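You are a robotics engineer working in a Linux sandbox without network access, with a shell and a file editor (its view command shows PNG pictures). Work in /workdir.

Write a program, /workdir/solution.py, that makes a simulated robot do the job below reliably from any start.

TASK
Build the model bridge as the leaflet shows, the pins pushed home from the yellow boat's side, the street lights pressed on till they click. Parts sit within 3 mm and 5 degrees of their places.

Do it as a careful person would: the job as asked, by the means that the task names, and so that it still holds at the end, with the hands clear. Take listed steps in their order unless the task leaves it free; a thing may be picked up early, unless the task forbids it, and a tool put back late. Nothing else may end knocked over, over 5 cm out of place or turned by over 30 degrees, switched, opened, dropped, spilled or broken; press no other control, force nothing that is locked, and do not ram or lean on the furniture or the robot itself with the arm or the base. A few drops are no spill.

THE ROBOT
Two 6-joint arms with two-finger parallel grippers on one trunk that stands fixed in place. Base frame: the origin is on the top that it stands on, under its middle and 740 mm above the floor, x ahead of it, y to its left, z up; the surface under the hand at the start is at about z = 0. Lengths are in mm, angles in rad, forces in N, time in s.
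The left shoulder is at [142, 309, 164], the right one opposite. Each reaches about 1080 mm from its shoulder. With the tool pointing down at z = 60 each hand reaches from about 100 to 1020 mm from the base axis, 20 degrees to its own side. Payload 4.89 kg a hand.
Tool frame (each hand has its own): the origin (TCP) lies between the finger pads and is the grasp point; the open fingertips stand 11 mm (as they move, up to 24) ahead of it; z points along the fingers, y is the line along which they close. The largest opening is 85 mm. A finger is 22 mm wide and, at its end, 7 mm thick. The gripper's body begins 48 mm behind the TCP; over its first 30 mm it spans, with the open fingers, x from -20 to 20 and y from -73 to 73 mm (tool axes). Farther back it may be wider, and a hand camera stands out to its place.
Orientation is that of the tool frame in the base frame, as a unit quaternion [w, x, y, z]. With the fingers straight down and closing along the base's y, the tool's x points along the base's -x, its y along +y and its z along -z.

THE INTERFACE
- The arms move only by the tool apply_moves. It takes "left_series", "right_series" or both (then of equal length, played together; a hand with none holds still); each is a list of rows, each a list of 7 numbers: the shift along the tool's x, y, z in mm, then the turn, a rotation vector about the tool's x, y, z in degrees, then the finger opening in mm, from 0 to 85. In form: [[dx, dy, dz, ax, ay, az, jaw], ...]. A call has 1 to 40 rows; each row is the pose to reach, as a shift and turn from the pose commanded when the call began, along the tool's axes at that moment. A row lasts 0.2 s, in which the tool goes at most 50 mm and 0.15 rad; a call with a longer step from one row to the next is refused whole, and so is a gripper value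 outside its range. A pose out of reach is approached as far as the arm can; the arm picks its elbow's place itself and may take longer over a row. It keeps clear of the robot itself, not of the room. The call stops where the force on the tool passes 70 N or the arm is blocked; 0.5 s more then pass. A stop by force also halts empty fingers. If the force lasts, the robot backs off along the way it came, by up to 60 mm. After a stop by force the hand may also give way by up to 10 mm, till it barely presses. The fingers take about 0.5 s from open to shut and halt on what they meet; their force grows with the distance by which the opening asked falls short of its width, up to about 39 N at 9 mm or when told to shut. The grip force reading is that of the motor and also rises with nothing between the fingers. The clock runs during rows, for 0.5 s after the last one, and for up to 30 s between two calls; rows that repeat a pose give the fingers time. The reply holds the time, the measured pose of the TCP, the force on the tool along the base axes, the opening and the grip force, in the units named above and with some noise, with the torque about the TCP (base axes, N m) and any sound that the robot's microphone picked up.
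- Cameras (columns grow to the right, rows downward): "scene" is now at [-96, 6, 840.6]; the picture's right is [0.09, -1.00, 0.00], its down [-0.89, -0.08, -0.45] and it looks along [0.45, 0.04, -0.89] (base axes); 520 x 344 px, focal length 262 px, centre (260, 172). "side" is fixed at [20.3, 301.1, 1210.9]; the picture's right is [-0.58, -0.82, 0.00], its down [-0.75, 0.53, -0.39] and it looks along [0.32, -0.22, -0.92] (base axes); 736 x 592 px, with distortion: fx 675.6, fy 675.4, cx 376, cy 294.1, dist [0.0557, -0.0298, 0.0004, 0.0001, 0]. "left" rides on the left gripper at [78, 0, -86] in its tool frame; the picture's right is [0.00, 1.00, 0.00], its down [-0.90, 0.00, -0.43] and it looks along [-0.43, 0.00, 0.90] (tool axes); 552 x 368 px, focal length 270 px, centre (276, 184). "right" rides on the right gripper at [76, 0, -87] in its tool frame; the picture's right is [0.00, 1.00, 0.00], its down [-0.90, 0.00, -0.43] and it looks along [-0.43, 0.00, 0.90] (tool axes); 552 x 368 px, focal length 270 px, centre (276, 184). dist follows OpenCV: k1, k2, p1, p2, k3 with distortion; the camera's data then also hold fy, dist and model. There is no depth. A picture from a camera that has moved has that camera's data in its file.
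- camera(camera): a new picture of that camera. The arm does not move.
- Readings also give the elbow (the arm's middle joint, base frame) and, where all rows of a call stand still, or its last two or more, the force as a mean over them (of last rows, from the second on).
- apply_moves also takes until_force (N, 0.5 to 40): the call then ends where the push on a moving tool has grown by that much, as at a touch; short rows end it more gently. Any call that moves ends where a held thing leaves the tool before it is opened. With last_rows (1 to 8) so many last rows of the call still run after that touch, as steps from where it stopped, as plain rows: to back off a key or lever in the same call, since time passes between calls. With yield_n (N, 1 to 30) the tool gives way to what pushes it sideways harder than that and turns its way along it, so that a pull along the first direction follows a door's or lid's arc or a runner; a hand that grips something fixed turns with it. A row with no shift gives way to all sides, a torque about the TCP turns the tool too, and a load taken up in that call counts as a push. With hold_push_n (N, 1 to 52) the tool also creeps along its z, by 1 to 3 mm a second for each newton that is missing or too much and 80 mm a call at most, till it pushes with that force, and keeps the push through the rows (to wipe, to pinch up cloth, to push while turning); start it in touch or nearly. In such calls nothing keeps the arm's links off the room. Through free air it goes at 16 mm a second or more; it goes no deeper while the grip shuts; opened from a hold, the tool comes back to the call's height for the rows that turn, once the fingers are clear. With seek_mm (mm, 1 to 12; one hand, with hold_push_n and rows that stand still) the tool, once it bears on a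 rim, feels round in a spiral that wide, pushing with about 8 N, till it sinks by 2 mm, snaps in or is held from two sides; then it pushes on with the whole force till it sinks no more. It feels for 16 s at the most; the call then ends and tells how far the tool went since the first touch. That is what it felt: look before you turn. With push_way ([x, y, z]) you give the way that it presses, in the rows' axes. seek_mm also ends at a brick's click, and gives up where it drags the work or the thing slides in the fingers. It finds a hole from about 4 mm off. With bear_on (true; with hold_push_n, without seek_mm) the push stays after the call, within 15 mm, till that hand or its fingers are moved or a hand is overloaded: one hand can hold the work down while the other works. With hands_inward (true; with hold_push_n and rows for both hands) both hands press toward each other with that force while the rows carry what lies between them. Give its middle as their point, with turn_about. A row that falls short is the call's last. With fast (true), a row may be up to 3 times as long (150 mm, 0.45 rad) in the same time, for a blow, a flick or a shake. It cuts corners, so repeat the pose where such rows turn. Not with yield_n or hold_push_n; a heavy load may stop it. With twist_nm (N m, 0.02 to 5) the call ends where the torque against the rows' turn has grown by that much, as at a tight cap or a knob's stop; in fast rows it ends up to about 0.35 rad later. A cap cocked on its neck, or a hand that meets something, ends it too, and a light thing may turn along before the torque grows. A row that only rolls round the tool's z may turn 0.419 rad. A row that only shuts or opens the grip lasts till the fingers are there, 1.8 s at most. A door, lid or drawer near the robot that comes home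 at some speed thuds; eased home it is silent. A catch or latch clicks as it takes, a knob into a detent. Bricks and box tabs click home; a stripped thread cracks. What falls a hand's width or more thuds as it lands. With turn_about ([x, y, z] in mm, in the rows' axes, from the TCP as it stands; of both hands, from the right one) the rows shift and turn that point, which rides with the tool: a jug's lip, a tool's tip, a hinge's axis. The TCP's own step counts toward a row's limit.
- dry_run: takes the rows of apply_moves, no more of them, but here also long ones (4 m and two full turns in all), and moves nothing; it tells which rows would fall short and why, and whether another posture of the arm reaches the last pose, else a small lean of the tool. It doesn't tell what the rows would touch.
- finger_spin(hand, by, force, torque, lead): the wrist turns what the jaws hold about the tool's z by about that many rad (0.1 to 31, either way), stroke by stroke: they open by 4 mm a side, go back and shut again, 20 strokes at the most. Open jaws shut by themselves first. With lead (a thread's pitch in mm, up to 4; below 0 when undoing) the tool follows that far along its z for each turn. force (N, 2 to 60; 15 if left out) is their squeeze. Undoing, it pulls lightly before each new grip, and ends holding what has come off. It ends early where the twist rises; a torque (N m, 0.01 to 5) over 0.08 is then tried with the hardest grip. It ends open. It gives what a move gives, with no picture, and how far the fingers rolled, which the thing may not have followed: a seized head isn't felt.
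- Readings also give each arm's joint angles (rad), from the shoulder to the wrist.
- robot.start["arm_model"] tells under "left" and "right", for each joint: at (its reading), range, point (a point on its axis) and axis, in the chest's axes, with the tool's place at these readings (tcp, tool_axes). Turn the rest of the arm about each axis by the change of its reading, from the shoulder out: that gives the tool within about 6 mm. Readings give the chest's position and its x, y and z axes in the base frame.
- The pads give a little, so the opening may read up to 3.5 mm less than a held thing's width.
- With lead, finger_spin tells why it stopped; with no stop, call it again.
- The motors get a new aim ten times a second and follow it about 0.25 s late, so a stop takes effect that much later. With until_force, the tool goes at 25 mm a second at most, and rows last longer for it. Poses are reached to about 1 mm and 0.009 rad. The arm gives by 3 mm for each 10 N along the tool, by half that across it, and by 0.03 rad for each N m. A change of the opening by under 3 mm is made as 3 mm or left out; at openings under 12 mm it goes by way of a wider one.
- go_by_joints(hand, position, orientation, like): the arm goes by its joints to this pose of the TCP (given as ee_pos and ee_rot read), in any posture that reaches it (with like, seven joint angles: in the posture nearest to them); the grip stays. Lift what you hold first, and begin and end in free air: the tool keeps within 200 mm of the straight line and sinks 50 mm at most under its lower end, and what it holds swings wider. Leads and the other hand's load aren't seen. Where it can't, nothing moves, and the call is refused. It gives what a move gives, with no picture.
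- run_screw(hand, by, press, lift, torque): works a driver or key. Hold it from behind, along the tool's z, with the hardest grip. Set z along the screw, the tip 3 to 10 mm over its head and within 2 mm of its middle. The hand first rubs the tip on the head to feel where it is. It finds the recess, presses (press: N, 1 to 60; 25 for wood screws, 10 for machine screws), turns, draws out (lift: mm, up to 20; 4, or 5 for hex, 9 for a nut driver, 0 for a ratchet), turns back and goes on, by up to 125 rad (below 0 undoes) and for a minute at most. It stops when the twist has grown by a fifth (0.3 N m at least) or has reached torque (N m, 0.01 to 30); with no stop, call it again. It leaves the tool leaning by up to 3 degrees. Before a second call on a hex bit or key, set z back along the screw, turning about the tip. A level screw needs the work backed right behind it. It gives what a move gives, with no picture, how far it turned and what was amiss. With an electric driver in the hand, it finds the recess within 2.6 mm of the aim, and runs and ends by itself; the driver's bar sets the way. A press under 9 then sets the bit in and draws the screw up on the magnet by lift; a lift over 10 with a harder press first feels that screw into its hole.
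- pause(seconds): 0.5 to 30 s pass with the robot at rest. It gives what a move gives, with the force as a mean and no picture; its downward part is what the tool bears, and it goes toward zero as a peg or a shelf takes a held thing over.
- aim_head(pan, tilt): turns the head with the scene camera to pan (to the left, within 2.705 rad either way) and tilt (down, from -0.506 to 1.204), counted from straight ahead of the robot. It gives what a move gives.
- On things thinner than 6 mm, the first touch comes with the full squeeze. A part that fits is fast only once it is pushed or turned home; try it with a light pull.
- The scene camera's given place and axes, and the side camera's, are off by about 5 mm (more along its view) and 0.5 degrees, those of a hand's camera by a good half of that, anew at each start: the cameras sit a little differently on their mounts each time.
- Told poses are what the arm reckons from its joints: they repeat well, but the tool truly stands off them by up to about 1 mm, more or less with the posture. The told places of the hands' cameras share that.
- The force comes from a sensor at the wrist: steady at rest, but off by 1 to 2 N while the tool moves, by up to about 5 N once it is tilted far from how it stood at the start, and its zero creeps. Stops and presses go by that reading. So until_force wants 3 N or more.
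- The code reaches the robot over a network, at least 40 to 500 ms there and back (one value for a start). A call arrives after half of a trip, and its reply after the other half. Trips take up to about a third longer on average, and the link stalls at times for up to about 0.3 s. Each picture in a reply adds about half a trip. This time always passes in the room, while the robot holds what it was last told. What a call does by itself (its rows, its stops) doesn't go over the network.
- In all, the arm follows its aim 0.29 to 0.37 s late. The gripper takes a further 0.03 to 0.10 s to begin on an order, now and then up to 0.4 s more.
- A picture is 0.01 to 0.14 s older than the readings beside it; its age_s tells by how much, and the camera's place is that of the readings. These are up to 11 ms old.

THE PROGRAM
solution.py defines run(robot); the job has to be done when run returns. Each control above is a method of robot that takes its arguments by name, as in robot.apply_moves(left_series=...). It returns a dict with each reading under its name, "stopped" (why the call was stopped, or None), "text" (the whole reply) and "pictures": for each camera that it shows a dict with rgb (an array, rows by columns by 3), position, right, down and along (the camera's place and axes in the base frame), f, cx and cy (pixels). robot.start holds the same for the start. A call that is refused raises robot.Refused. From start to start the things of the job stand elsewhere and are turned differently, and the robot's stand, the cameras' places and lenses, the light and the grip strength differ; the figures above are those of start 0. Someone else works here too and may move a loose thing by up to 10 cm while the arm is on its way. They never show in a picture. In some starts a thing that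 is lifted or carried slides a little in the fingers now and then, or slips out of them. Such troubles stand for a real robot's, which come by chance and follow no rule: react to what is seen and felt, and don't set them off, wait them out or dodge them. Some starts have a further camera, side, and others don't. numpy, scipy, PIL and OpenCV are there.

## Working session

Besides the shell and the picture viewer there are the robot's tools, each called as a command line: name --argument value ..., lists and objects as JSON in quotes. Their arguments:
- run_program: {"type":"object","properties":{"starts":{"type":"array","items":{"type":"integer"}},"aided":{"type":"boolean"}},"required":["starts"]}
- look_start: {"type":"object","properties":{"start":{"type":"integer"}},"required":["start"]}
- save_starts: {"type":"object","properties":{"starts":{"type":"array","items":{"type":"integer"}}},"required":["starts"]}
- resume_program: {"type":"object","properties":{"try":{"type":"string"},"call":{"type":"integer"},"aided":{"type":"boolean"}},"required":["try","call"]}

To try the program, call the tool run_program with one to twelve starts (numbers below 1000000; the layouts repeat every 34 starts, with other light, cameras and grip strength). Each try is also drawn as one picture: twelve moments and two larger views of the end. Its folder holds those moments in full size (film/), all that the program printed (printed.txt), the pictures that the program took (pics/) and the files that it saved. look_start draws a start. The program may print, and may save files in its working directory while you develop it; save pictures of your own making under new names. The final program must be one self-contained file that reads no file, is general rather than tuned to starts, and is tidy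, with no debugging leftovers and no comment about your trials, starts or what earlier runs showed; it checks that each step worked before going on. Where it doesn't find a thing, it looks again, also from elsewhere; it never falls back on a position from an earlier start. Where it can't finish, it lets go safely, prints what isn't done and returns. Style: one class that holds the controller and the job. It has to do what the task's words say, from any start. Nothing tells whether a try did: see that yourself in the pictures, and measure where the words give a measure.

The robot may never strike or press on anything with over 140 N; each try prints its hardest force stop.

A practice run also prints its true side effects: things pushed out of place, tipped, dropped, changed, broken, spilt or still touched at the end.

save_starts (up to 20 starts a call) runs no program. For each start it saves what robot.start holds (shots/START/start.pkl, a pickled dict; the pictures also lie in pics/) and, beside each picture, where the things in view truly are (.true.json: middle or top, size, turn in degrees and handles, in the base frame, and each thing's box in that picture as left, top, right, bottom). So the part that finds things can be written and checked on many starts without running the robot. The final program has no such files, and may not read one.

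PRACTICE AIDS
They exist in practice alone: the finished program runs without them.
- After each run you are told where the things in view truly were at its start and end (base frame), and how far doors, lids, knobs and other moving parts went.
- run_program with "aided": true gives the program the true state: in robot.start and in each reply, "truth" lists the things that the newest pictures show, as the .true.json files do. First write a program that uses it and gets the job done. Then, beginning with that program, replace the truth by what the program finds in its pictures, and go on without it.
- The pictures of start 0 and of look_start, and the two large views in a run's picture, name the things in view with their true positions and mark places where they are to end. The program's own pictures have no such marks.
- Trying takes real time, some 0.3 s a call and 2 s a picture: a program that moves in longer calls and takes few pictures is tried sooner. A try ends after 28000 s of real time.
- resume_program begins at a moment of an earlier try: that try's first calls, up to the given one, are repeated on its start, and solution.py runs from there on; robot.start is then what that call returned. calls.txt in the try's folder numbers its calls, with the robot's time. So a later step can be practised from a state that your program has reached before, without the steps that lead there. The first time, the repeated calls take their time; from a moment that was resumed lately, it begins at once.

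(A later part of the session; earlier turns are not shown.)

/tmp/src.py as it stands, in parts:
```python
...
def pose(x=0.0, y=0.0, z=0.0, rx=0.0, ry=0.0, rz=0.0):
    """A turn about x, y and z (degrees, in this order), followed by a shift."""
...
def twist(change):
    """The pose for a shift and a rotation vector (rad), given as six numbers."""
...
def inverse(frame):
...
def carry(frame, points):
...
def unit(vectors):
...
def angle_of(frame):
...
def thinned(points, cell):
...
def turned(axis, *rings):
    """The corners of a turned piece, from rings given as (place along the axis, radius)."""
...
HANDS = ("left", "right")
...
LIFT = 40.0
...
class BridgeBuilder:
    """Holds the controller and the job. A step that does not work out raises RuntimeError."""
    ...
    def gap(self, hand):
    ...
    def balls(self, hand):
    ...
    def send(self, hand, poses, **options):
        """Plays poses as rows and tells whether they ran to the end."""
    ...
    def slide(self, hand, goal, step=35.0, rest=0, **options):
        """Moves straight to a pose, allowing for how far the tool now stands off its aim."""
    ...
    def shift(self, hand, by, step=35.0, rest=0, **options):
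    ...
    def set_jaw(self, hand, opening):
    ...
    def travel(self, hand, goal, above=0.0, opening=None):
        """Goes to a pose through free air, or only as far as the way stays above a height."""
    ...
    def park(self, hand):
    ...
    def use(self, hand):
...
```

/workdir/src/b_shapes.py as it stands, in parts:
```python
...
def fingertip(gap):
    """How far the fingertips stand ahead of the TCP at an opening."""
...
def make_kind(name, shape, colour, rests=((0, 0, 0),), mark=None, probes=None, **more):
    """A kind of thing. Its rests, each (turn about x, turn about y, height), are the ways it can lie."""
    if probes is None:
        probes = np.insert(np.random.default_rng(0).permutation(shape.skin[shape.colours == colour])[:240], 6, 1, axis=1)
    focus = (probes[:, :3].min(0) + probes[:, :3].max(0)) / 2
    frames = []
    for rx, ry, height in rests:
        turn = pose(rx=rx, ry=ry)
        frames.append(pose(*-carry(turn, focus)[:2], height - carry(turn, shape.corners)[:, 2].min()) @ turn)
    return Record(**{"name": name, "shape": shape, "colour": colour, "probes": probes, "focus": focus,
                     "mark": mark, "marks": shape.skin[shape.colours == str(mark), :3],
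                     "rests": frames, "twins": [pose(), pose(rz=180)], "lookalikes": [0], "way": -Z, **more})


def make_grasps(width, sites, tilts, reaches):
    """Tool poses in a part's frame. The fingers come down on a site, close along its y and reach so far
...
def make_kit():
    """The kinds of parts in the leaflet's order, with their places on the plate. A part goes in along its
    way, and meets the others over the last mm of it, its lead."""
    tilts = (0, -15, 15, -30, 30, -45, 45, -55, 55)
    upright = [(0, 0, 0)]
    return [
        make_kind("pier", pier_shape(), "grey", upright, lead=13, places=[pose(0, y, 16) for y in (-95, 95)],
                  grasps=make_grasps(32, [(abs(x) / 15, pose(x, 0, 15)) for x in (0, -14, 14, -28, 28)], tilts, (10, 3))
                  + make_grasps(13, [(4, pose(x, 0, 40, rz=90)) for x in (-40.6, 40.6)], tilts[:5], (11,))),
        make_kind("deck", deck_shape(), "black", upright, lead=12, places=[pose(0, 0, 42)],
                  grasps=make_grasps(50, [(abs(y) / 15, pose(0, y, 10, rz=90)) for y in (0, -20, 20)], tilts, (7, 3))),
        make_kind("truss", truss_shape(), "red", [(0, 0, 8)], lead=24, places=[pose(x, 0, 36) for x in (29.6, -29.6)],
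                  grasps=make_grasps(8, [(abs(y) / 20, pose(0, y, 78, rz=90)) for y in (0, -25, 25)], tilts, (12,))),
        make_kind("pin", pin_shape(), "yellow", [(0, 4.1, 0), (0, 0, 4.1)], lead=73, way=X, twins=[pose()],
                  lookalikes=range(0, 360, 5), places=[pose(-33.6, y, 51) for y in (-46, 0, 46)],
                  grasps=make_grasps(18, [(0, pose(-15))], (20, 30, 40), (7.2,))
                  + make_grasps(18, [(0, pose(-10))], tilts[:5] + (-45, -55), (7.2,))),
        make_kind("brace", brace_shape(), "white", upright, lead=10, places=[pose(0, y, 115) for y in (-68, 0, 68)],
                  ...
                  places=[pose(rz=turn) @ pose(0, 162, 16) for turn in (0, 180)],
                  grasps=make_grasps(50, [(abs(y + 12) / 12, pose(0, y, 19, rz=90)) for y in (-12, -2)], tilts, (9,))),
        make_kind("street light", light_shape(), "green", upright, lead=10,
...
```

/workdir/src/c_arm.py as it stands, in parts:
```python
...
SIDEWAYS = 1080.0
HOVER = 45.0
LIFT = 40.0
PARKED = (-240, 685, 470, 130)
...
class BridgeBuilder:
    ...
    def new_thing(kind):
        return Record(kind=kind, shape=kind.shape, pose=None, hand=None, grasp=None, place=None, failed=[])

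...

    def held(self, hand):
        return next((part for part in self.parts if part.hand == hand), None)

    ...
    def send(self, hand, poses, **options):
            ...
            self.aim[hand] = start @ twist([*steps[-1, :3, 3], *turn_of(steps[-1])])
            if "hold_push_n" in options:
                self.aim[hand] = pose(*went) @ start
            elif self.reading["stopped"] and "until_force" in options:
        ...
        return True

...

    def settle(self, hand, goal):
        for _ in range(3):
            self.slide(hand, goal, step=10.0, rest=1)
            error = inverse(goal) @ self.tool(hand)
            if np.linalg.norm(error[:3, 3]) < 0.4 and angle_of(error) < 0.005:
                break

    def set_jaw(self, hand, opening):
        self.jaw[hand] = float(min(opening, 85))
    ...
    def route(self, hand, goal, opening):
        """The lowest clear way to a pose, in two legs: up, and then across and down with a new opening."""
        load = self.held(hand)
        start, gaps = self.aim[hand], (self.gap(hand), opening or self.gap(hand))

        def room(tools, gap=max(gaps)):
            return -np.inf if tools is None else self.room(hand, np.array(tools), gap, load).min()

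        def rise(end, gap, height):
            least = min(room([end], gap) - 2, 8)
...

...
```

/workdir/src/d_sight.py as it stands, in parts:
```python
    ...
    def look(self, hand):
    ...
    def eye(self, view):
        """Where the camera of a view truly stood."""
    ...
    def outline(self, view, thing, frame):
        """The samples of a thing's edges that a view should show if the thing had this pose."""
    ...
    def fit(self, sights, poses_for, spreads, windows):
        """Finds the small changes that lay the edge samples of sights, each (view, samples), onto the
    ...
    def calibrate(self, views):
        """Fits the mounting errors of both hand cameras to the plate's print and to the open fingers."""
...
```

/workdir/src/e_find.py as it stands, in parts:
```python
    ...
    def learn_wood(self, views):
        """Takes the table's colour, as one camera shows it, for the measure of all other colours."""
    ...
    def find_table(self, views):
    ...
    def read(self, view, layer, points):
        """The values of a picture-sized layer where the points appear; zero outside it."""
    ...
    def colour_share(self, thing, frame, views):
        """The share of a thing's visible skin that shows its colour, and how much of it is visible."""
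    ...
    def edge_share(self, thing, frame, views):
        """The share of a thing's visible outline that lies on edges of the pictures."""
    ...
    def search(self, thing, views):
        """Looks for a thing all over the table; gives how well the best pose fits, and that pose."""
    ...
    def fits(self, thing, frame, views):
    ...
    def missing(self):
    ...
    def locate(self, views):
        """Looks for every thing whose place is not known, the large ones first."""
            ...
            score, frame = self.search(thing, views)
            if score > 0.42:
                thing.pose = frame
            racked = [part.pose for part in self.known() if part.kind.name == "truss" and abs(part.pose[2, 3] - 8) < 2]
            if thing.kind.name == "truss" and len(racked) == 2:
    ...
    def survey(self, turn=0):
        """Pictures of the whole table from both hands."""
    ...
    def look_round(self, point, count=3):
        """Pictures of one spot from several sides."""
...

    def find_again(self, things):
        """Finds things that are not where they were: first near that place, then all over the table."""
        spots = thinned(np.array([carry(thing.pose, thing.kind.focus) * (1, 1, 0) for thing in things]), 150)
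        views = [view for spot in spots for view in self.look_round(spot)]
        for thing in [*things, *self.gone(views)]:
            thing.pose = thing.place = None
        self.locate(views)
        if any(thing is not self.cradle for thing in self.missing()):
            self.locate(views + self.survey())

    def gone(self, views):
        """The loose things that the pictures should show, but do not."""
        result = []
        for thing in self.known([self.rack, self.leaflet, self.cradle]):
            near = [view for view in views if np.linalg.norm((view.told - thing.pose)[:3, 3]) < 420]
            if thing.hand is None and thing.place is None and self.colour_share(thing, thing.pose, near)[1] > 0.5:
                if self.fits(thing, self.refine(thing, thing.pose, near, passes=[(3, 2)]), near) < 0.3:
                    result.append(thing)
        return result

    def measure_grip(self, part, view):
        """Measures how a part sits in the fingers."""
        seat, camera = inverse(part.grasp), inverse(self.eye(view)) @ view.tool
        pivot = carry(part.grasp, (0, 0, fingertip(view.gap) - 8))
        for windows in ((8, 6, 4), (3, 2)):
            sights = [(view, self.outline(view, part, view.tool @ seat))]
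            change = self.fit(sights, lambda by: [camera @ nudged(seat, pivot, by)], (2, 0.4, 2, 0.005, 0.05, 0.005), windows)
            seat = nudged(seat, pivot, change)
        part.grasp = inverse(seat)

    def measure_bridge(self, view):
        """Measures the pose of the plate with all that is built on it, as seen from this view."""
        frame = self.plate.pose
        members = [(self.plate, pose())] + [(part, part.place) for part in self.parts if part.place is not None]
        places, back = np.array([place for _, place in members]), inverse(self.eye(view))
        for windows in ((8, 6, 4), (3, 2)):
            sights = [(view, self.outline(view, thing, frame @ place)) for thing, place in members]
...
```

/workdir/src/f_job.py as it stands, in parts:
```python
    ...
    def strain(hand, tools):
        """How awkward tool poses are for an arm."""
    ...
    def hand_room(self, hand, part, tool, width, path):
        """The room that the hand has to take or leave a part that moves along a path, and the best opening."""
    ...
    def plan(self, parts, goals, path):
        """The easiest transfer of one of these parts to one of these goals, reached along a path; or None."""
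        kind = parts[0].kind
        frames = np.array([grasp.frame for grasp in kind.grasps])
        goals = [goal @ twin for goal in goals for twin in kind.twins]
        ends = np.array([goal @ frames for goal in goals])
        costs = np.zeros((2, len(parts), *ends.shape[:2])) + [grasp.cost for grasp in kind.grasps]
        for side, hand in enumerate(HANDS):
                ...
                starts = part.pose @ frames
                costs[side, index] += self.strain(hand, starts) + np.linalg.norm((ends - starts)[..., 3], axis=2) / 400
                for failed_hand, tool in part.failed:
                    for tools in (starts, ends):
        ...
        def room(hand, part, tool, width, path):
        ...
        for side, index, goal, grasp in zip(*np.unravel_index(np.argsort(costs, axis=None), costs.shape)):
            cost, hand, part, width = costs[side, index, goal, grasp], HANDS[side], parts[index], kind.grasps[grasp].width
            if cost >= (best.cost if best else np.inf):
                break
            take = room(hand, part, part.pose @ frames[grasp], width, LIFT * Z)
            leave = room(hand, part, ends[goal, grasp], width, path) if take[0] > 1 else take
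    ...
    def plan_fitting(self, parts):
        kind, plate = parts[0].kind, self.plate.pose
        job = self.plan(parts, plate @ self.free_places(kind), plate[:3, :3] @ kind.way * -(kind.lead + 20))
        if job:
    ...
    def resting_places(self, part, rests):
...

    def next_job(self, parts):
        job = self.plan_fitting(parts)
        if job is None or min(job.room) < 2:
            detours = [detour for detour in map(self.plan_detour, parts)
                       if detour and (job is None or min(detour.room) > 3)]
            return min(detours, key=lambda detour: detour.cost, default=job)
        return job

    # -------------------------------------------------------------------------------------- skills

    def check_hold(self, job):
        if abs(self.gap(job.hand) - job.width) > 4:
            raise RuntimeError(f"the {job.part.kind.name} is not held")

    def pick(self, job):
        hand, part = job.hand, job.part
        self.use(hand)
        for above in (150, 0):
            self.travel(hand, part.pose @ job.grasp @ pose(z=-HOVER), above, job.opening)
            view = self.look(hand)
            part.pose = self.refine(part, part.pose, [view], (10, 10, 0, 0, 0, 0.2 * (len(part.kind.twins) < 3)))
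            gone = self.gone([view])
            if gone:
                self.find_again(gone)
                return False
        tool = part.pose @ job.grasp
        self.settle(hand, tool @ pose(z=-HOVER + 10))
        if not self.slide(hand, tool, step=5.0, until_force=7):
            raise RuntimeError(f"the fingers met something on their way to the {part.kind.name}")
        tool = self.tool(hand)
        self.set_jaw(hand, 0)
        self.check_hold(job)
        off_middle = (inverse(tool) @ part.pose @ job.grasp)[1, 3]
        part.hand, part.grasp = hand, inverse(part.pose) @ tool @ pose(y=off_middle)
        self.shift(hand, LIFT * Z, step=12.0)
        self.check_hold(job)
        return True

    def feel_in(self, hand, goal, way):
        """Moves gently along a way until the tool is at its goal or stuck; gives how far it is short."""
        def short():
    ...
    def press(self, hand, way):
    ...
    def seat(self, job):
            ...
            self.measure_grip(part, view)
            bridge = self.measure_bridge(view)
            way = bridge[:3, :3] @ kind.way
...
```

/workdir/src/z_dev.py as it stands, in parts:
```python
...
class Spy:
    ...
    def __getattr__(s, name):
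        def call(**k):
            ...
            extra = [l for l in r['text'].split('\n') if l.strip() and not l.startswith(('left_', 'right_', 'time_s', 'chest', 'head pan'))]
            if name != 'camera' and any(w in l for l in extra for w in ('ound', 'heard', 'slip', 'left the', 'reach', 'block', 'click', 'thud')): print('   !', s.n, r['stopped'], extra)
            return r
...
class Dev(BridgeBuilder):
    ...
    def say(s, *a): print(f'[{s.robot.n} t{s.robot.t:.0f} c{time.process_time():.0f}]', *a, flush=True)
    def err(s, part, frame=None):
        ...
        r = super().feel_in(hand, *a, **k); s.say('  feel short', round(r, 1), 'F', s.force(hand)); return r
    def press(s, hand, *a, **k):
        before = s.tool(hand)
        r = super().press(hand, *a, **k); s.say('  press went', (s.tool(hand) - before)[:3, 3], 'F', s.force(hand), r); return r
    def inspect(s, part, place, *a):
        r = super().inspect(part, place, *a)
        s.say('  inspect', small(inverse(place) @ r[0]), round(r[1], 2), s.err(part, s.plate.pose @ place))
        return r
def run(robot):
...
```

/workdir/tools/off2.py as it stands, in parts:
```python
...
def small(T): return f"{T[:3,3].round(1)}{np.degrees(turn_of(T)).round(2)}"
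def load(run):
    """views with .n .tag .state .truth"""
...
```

```bash
cd /workdir; python - <<'EOF'
import sys; sys.path.insert(0,'tools'); from ed import *
put('''
    def refine(self, thing, frame, views, spreads=ON_TABLE, passes=((12, 3), (5, 3, 2)), axes=None):
        """The nearby pose in which a thing's edges fit the pictures best. Spreads tell how far it is likely
        to be off along and about some axes; these are the base's, at the thing's focus, unless given."""
        axes = pose(*carry(frame, thing.kind.focus)) if axes is None else axes
        backs = np.array([inverse(self.eye(view)) @ axes for view in views])
        for windows in passes:
            sights, local = [(view, self.outline(view, thing, frame)) for view in views], inverse(axes) @ frame
            frame = axes @ twist(self.fit(sights, lambda by: backs @ twist(by) @ local, spreads, windows)) @ local
        return frame
''')
ed('''HOVER = 45.0
''','''ON_TABLE = (10, 10, 0, 0, 0, 0.2)
ANYHOW = (6, 6, 6, 0.12, 0.12, 0.12)
FEELERS = 1.3 * np.array([(0, 0), (1, 0), (-1, 0), (0, 1), (0, -1), (1, 1), (-1, -1), (1, -1), (-1, 1), (2, 0), (-2, 0)])
HOVER = 45.0
''')
put('''
    def measure_grip(self, part, view):
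        """Measures how a part sits in the fingers, in which it may have slid or turned."""
        pads = view.tool @ pose(z=fingertip(view.gap) - 8)
        expected = view.tool @ inverse(part.grasp)
        best = self.refine(part, expected, [view], (0.6, 0.1, 0.15, 0.002, 0.004, 0.002), [(3, 2)], pads)
        score = self.fits(part, best, [view]) + 0.08
        for turn in (0, -12, 12, -25, 25, -40, 40, -60, 60, -85, 85):
            start = pads @ pose(ry=turn) @ inverse(pads) @ expected
            slid = self.refine(part, start, [view], (5, 0.1, 5, 0.002, 0.1, 0.002), ((24, 5), (8, 3, 2)), pads)
            score, best = max((score, best), (self.fits(part, slid, [view]), slid), key=lambda found: found[0])
            if score > 0.6:
                break
        if score > 0.35:
            part.grasp = inverse(best) @ view.tool
''')
put('''
    def move_bridge(self, frame):
        self.plate.pose = frame
        for part in self.parts:
            if part.place is not None:
                part.pose = None if frame is None else frame @ part.place

    def measure_bridge(self, views):
        """Measures the pose of the plate, which may have slid, as the hand now sees it."""
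        before = self.plate.pose
        for window in (6, 25, 60):
            frame = self.refine(self.plate, before, views, (window / 2, window / 2, 0, 0, 0, window / 500), [(window, 3)])
            self.move_bridge(frame)
            if self.fits(self.plate, frame, views) > 0.45:
                return self.refine(self.plate, frame, views, (1, 1, 0.15, 0, 0, 0.005), [(3, 2)])
        self.move_bridge(before)
        self.find_again([self.plate])
        raise RuntimeError("the base plate was not where it had been")
''','measure_bridge')
put('''
    def find_again(self, things):
        """Finds things that are not where they were: first near that place, then all over the table."""
        spots = thinned(np.array([carry(thing.pose, thing.kind.focus) * (1, 1, 0) for thing in things]), 150)
        views = [view for spot in spots for view in self.look_round(spot)]
        lost = [(thing, thing.pose) for thing in [*things, *self.gone(views)]]
        for thing, _ in lost:
            thing.pose = thing.place = None
        self.move_bridge(self.plate.pose)
        self.locate(views)
        if any(thing.pose is None for thing, _ in lost):
            self.locate(views + self.survey())
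        for thing, before in lost:
            thing.hard_to_see = thing.pose is not None and np.linalg.norm((thing.pose - before)[:3, 3]) < 4
''')
put('''
    def gone(self, views):
        """The loose parts that the pictures should show, but do not."""
        result = []
        for part in self.loose():
            near = [view for view in views if np.linalg.norm((view.told - part.pose)[:3, 3]) < 1.25 * view.told[2, 3] + 40]
            if part.hand is None and self.colour_share(part, part.pose, near)[1] > 0.5:
                frame = self.refine(part, part.pose, near, passes=[(3, 2)])
                if self.fits(part, frame, near) < (0.1 if part.hard_to_see else 0.35):
                    result.append(part)
        return result
''')
ed('''            if score > 0.42:
                thing.pose = frame
''','''            if thing is self.plate and score > 0.25:
                self.move_bridge(frame)
            elif score > 0.42:
                thing.pose = frame
''')
ed("place=None, failed=[])","place=None, failed=[],\n                      width=0.0, hard_to_see=False)")
ed('''    def held(self, hand):''','''    def loose(self):
        return [part for part in self.parts if part.pose is not None and part.place is None]

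    def held(self, hand):''')
ed('''            if "hold_push_n" in options:
''','''            load = self.held(hand)
            if load and self.gap(hand) < 3:
                self.aim[hand] = self.tool(hand)
                load.hand, load.pose = None, self.tool(hand) @ inverse(load.grasp)
                raise RuntimeError(f"the {load.kind.name} slipped out of the fingers")
            if "hold_push_n" in options:
''')
ed('''for y in (0, -25, 25)], tilts, (12,))),''','''for y in (0, -25, 25)], tilts, (12,)),
                  slant=0.7),''')
ed('''grasps=make_grasps(18, [(0, pose(-15))], (20, 30, 40), (7.2,))''','''feelers=(Z, Y), grasps=make_grasps(18, [(0, pose(-15.5))], (11, 20, 30, 40), (7.2,))''')
ed('''grasps=make_grasps(50, [(abs(y + 12) / 12, pose(0, y, 19, rz=90)) for y in (-12, -2)], tilts, (9,))),''',
'''feelers=(Y, X), slant=2.0,
                  grasps=make_grasps(50, [(abs(y + 12) / 12, pose(0, y, min(19, 17 - y / 4), rz=90))
                                          for y in (-12, -2, -32, 18)], tilts, (9,))),''')
ed('''"way": -Z, **more})''','''"way": -Z,
                     "slant": 0.0, "feelers": (X, Y), **more})''')
ed('''lead=12, places=[pose(0, 0, 42)],''','''lead=12, places=[pose(0, 0, 42)], feelers=(Y, X),''')
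ed('''way, and meets the others over the last mm of it, its lead."""''','''way, and meets the others over the last mm of it, its lead; it enters farther out by its slant. If it
    sticks, it is tried a little aside along its feelers."""''')
s=open('src/f_job.py').read()
s=s[:s.index('    def next_job')]+'''    def next_job(self, parts):
        """A transfer that fits one of these parts, or else one that makes this possible."""
        job = self.plan_fitting(parts)
        if job is None or min(job.room) < 2:
            detours = [detour for detour in map(self.plan_detour, parts)
                       if detour and (job is None or min(detour.room) > 3)]
            job = min(detours, key=lambda detour: detour.cost, default=job)
        return job

    # -------------------------------------------------------------------------------------- skills

    def pick(self, job):
        """Takes hold of a part; tells whether all was still as it had been planned for."""
        hand, part = job.hand, job.part
        self.use(hand)
        for above in (150, 0):
            self.travel(hand, part.pose @ job.grasp @ pose(z=-HOVER), above, job.opening)
            view = self.look(hand)
            before, round_part = part.pose, len(part.kind.twins) > 2 and part.pose[2, 2] > 0.9
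            part.pose = self.refine(part, before, [view], (*ON_TABLE[:5], 0 if round_part else 0.2))
            gone = self.gone([view])
            if gone or np.linalg.norm((part.pose - before)[:3, 3]) > 5:
                self.find_again([part, *gone])
                return False
        tool = part.pose @ job.grasp
        self.settle(hand, tool @ pose(z=-HOVER + 10))
        if not self.slide(hand, tool, step=5.0, until_force=7):
            raise RuntimeError(f"the fingers met something on their way to the {part.kind.name}")
        self.settle(hand, tool)
        tool = self.tool(hand)
        self.set_jaw(hand, 0)
        if abs(self.gap(hand) - job.width) > 4:
            raise RuntimeError(f"the fingers did not get hold of the {part.kind.name}")
        off_middle = (inverse(tool) @ part.pose @ job.grasp)[1, 3]
        part.hand, part.width, part.grasp = hand, job.width, inverse(part.pose) @ tool @ pose(y=off_middle)
        return True

    def feel_in(self, hand, goal, way):
        """Moves gently to a goal until the tool is there or stuck; gives how far along a way it is short.
        Only a downward move goes on against some resistance, as the plate would slide away from another."""
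        def short():
            return (goal - self.tool(hand))[:3, 3] @ way

        for _ in range(5):
            self.slide(hand, pose(*1.5 * way) @ goal, step=3.0, until_force=4 if way[2] < -0.5 else 3)
            stuck = short()
            if stuck < 1 or way[2] > -0.5:
                break
            self.shift(hand, 2.5 * way, step=1.5, rest=1)
            if stuck - short() < 1:
                break
        return short()

    def press_on(self, hand):
        """Presses a held part down until it clicks, and tells whether it is fast."""
        for force in (28, 42):
            self.send(hand, [self.aim[hand]] * 8, hold_push_n=force, push_way=(-self.aim[hand][2, :3]).tolist())
            if "click" in self.reading["text"]:
                return True
        return False

    def let_go(self, hand, opening):
        """Eases off any push, opens the fingers and draws them back."""
        push = self.force(hand)[2]
        if push > 4:
            self.shift(hand, Z * push * (0.15 + 0.15 * self.aim[hand][2, 2] ** 2))
        part = self.held(hand)
        if part:
            part.hand, part.pose = None, self.tool(hand) @ inverse(part.grasp)
        self.set_jaw(hand, opening)
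        self.slide(hand, self.tool(hand) @ pose(z=-HOVER - 15), step=15.0, rest=2)

    def seat(self, job):
        """Brings a held part to its place, feels it in and lets it go."""
        hand, part, kind, place = job.hand, job.part, job.part.kind, job.place
        entry = kind.slant * unit(place[:3, 3] * (1, 1, 0)) / kind.lead - kind.way

        def measure():
            view = self.look(hand)
            self.measure_grip(part, view)
            return self.measure_bridge([view])

        def tool_at(short, aside=0 * Z):
            return bridge @ pose(*entry * short + aside) @ place @ part.grasp

        bridge = self.plate.pose
        self.travel(hand, tool_at(kind.lead + 12))
        short = kind.lead
        for aside in FEELERS @ kind.feelers:
            bridge = measure()
            way = bridge[:3, :3] @ kind.way
            if self.hand_room(hand, part, tool_at(0), job.width, -way * kind.lead)[0] < -2:
                self.shift(hand, -way * (kind.lead + 8 - short), step=8.0)
                raise RuntimeError(f"the {kind.name} has slid too far in the fingers")
            self.settle(hand, tool_at(short + 4, aside))
            short = self.feel_in(hand, tool_at(0, aside), way)
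            if kind.name == "street light":
                if short < 8 and (self.press_on(hand) or True):
                    break
            elif short < 2:
                bridge = measure()
                short = (tool_at(0) - self.tool(hand))[:3, 3] @ way
                if short < 2:
                    break
            self.shift(hand, -4 * way - np.clip(self.force(hand) @ way, -30, 0) * -0.3 * way, step=4.0, rest=2)
        else:
            self.shift(hand, -way * (kind.lead + 8 - short), step=8.0)
            raise RuntimeError(f"the {kind.name} did not go into its place")
        self.let_go(hand, job.release)
        part.place = place

    def set_down(self, job):
        hand, part = job.hand, job.part
        self.travel(hand, pose(z=25) @ job.goal @ part.grasp)
        self.measure_grip(part, self.look(hand))
        self.settle(hand, pose(z=10) @ job.goal @ part.grasp)
        self.feel_in(hand, job.goal @ part.grasp, -Z)
        self.let_go(hand, job.release)
        part.pose = pose(*(part.pose - job.goal)[:2, 3]) @ job.goal

    def sits_right(self, part, views):
        """Whether the pictures show a part in its place."""
        frame = self.refine(part, part.pose, views, (1, 1, 0.2, 0.006, 0.006, 0.01), [(5, 3, 2)])
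        error = carry(frame, part.shape.middle) - carry(part.pose, part.shape.middle)
        return np.linalg.norm(error) < 3 and self.edge_share(part, frame, views) > 0.45

    def inspect(self, part, views):
        """Checks a fitted part, in doubt from several sides. If it is out of place, it counts as loose again."""
        self.measure_bridge(views)
        if self.sits_right(part, views):
            return
        views = self.look_round(part.pose[:3, 3])
        self.measure_bridge(views)
        if self.sits_right(part, views):
            return
        part.place, part.pose = None, self.refine(part, part.pose, views, ANYHOW)
        if self.fits(part, part.pose, views) < 0.5:
            self.find_again([part])

    # ------------------------------------------------------------------------------------- the job

    def get_ready(self):
        for hand in HANDS:
            self.shift(hand, max(0, 360 - self.tool(hand)[2, 3]) * Z)
            self.idle[hand] = self.balls(hand)
        for hand in HANDS:
            self.park(hand)
        views = self.survey()
        for hand in HANDS:
            self.learn_wood([view for view in views if view.hand == hand])
        self.find_table(views)
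        self.plate.pose = self.search(self.plate, views)[1]
        self.calibrate(views)
        self.locate(views)
        if self.missing():
            self.locate(views + self.survey(turn=45))

    def free_places(self, kind):
        taken = [part.place[:3, 3] for part in self.parts if part.kind is kind and part.place is not None]
        return [place for place in kind.places if all(np.linalg.norm(place[:3, 3] - spot) > 10 for spot in taken)]

    def carry_out(self, job):
        if self.pick(job):
            self.shift(job.hand, LIFT * Z, step=12.0)
            if job.place is None:
                self.set_down(job)
            else:
                self.seat(job)
                self.inspect(job.part, [self.look(job.hand)])

    def recover(self, job):
        """After a setback, leaves the hand empty and clear and the part at a known place."""
        hand, part = job.hand, job.part
        part.failed.append((hand, self.tool(hand)))
        with suppress(RuntimeError):
            back = part.hand and self.plan([part], self.resting_places(part, part.kind.rests[:1]), LIFT * Z)
            if back:
                return self.set_down(back)
        with suppress(RuntimeError):
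            self.let_go(hand, job.opening)
        if part.place is None and part.pose is not None:
            self.find_again([part])

    def work_on(self, kind):
        """Takes one step toward fitting the parts of a kind."""
        parts = [part for part in self.loose() if part.kind is kind]
        job = self.next_job(parts) if parts else None
        if job is None:
            self.locate(self.survey(turn=self.chance.uniform(-60, 60)))
            raise RuntimeError(f"no {kind.name} was found that can be fitted")
        try:
            self.carry_out(job)
        except RuntimeError:
            self.recover(job)
            raise

    def build(self):
        self.get_ready()
        setbacks = 0
        for _ in range(40):
            kind = next((kind for kind in self.kit if self.free_places(kind)), None)
            if kind is None or setbacks > 3:
                break
            try:
                self.work_on(kind)
            except RuntimeError as setback:
                setbacks += 1
                print(f"Setback: {setback}.")
        for hand in HANDS:
            self.park(hand)


def run(robot):
    BridgeBuilder(robot).build()
'''
open('src/f_job.py','w').write(s)
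ed('''        frames = np.array([grasp.frame for grasp in kind.grasps])
''','''        holder = parts[0].hand
        grasps = [Record(frame=parts[0].grasp, width=parts[0].width, cost=0)] if holder else kind.grasps
        frames = np.array([grasp.frame for grasp in grasps])
''')
ed("[grasp.cost for grasp in kind.grasps]","[grasp.cost for grasp in grasps]")
ed('''                costs[side, index] += self.strain(hand, starts) + np.linalg.norm((ends - starts)[..., 3], axis=2) / 400
''','''                costs[side, index] += np.linalg.norm((ends - starts)[..., 3], axis=2) / 400
                costs[side, index] += (0 if hand == holder else np.inf) if holder else self.strain(hand, starts)
''')
ed("kind.grasps[grasp].width","grasps[grasp].width")
ed("take = room(hand, part, part.pose @ frames[grasp], width, LIFT * Z)","take = (30, width) if holder else room(hand, part, part.pose @ frames[grasp], width, LIFT * Z)")
ed("-(kind.lead + 20))","-(kind.lead + 12))")
put('''
    def settle(self, hand, goal):
        for _ in range(3):
            error = inverse(goal) @ self.tool(hand)
            if np.linalg.norm(error[:3, 3]) < 0.45 and angle_of(error) < 0.005:
                break
            self.slide(hand, goal, step=10.0, rest=1)
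''')
ed('''    def press(s, hand, *a, **k):
        before = s.tool(hand)
        r = super().press(hand, *a, **k);''','''    def press_on(s, hand, *a, **k):
        before = s.tool(hand)
        r = super().press_on(hand, *a, **k);''')
ed('''    def inspect(s, part, place, *a):
        r = super().inspect(part, place, *a)
        s.say('  inspect', small(inverse(place) @ r[0]), round(r[1], 2), s.err(part, s.plate.pose @ place))
''','''    def sits_right(s, part, views):
        r = super().sits_right(part, views)
        f = s.refine(part, part.pose, views, (1, 1, 0.2, 0.006, 0.006, 0.01), [(5, 3, 2)])
        s.say('  sits', r, part.kind.name, small(inverse(part.pose) @ f), round(s.edge_share(part, f, views), 2), s.err(part))
''')
ed('''            if name != 'camera' and any(w in l for l in extra for w in ('ound', 'heard', 'slip', 'left the', 'reach', 'block', 'click', 'thud')): print('   !', s.n, r['stopped'], extra)''',
'''            extra = [l for l in extra if 'joints allow' not in l and 'changed by as much' not in l]
            if name != 'camera' and extra: print('   !', s.n, extra)''')
EOF
python mk.py dev; (OMP_NUM_THREADS=1 python tools/t_plan.py "[8,17,27,1,0]" &  OMP_NUM_THREADS=1 python tools/t_find.py 14 25 | awk '{printf "%s | ", $0}' | sed 's/  */ /g'; wait)
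```

```text
1486 lines
8 16 26s ramp r [ 618. -154.] lean45 room[ 7. 12.] DETOUR[ 588. -195.]
[(np.float64(-40.0), np.float64(784.0)), (np.float64(-588.0), np.float64(612.0))] | plate 0.58 [316.24 15.08 0. ] 0.0 err 0 t 3.5 | leaflet 0.75 [554.63 6.51 0. ] -5.0 err 0 t 0.5 | truss 0.71 [478.58 402.21 8. ] 12.0 err 0.6 t 0.2 | truss 0.81 [431.78 392.23 8. ] -168.0 err 0.8 t 0.2 | deck 0.87 [167.32 -54.22 0. ] -166.0 err 0.4 t 0.7 | ramp 0.82 [ 466.98 -102.17 0. ] -162.0 err 0.2 t 0.3 | ramp 0.83 [ 564.29 -389.77 0. ] -43.0 err 0.4 t 0.2 | pier 0.76 [487.99 140.75 0. ] -92.0 err 0.2 t 0.3 | pier 0.81 [183.76 536.66 0. ] -1.0 err 1.0 t 0.2 | pin 0.7 [ 289.35 -346.35 12.97] 6.0 err 1.7 t 2.8 | pin 0.68 [ 415.75 -544.21 8.94] 164.0 err 0.3 t 5.9 | pin 0.63 [ 155.17 -232.46 8.94] -172.0 err 0.8 t 6.7 | brace 0.87 [ 467.56 -227.33 0. ] -138.0 err 0.7 t 0.2 | brace 0.85 [ 229.52 -375.29 0. ] 111.0 err 0.6 t 0.2 | brace 0.79 [ 589.92 -296.23 0. ] -165.0 err 0.9 t 0.3 | street light 0.86 [ 394.7 -366.36 0. ] 109.0 err 0.9 t 0.2 | street light 0.84 [ 386.99 -444.48 0. ] 55.0 err 77.8 t 0.2 | street light 0.8 [266.26 381.39 0. ] 96.0 err 0.5 t 0.2 | street light 0.79 [208.53 459.93 0. ] -98.0 err 0.5 t 0.2 | cradle 0.66 [ 318.42 -342.77 0. ] 6.0 err 0 t 0.3 | [(np.float64(-48.0), np.float64(792.0)), (np.float64(-492.0), np.float64(716.0))] | plate 0.65 [316.06 114.65 0. ] 0.0 err 0 t 1.5 | leaflet 0.77 [565.33 185.86 0. ] -6.0 err 0 t 0.4 | truss 0.72 [453.33 434.72 8. ] -0.0 err 0.4 t 1.0 | truss 0.66 [501.11 434.21 8. ] -0.0 err 0.8 t 0.6 | deck 0.81 [489.58 165.03 0. ] -7.0 err 0.6 t 0.3 | ramp 0.75 [ 601.71 -198.48 0. ] -129.0 err 0.9 t 0.3 | ramp 0.76 [475.95 -42.25 0. ] -143.0 err 0.3 t 0.3 | pier 0.7 [ 79.33 232.25 0. ] 59.0 err 0.8 t 0.2 | pier 0.83 [267.91 626.23 0. ] -171.0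 err 0.2 t 0.2 | pin 0.79 [ 295.76 -175.47 12.97] -8.0 err 1.5 t 2.0 | pin 0.75 [ 410.57 -197.08 8.94] 85.0 err 0.8 t 5.4 | pin 0.65 [ 242.07 -379.79 8.94] -5.0 err 1.0 t 3.2 | brace 0.78 [124.83 -39.49 0. ] -103.0 err 0.5 t 0.3 | brace 0.88 [ 147.97 -238.43 0. ] 70.0 err 0.4 t 0.3 | brace 0.78 [ 611.77 -287.66 0. ] -165.0 err 0.7 t 0.3 | street light 0.87 [ 446.3 -254.09 0. ] -34.0 err 1.1 t 0.3 | street light 0.82 [ 375.37 -321.92 0. ] -88.0 err 98.7 t 0.3 | street light 0.8 [325.12 483.14 0. ] -105.0 err 0.2 t 0.2 | street light 0.71 [166.86 447.15 0. ] 41.0 err 0.9 t 0.2 | cradle 0.7 [ 318.31 -225.22 0. ] -8.0 err 0 t 0.3 | 17 16 38s pin r [ 222. -570.] lean16 room[10. 13.] DETOUR[ 322. -536.] | pin l [ 227. -362.] lean11 room[1. 4.] 
27 16 14s 
1 16 30s pin r [ 368. -386.] lean4 room[3. 3.] DETOUR[ 609. -378.] | brace r [ 448. -157.] lean15 room[ 2. 12.] 
0 16 25s 
```

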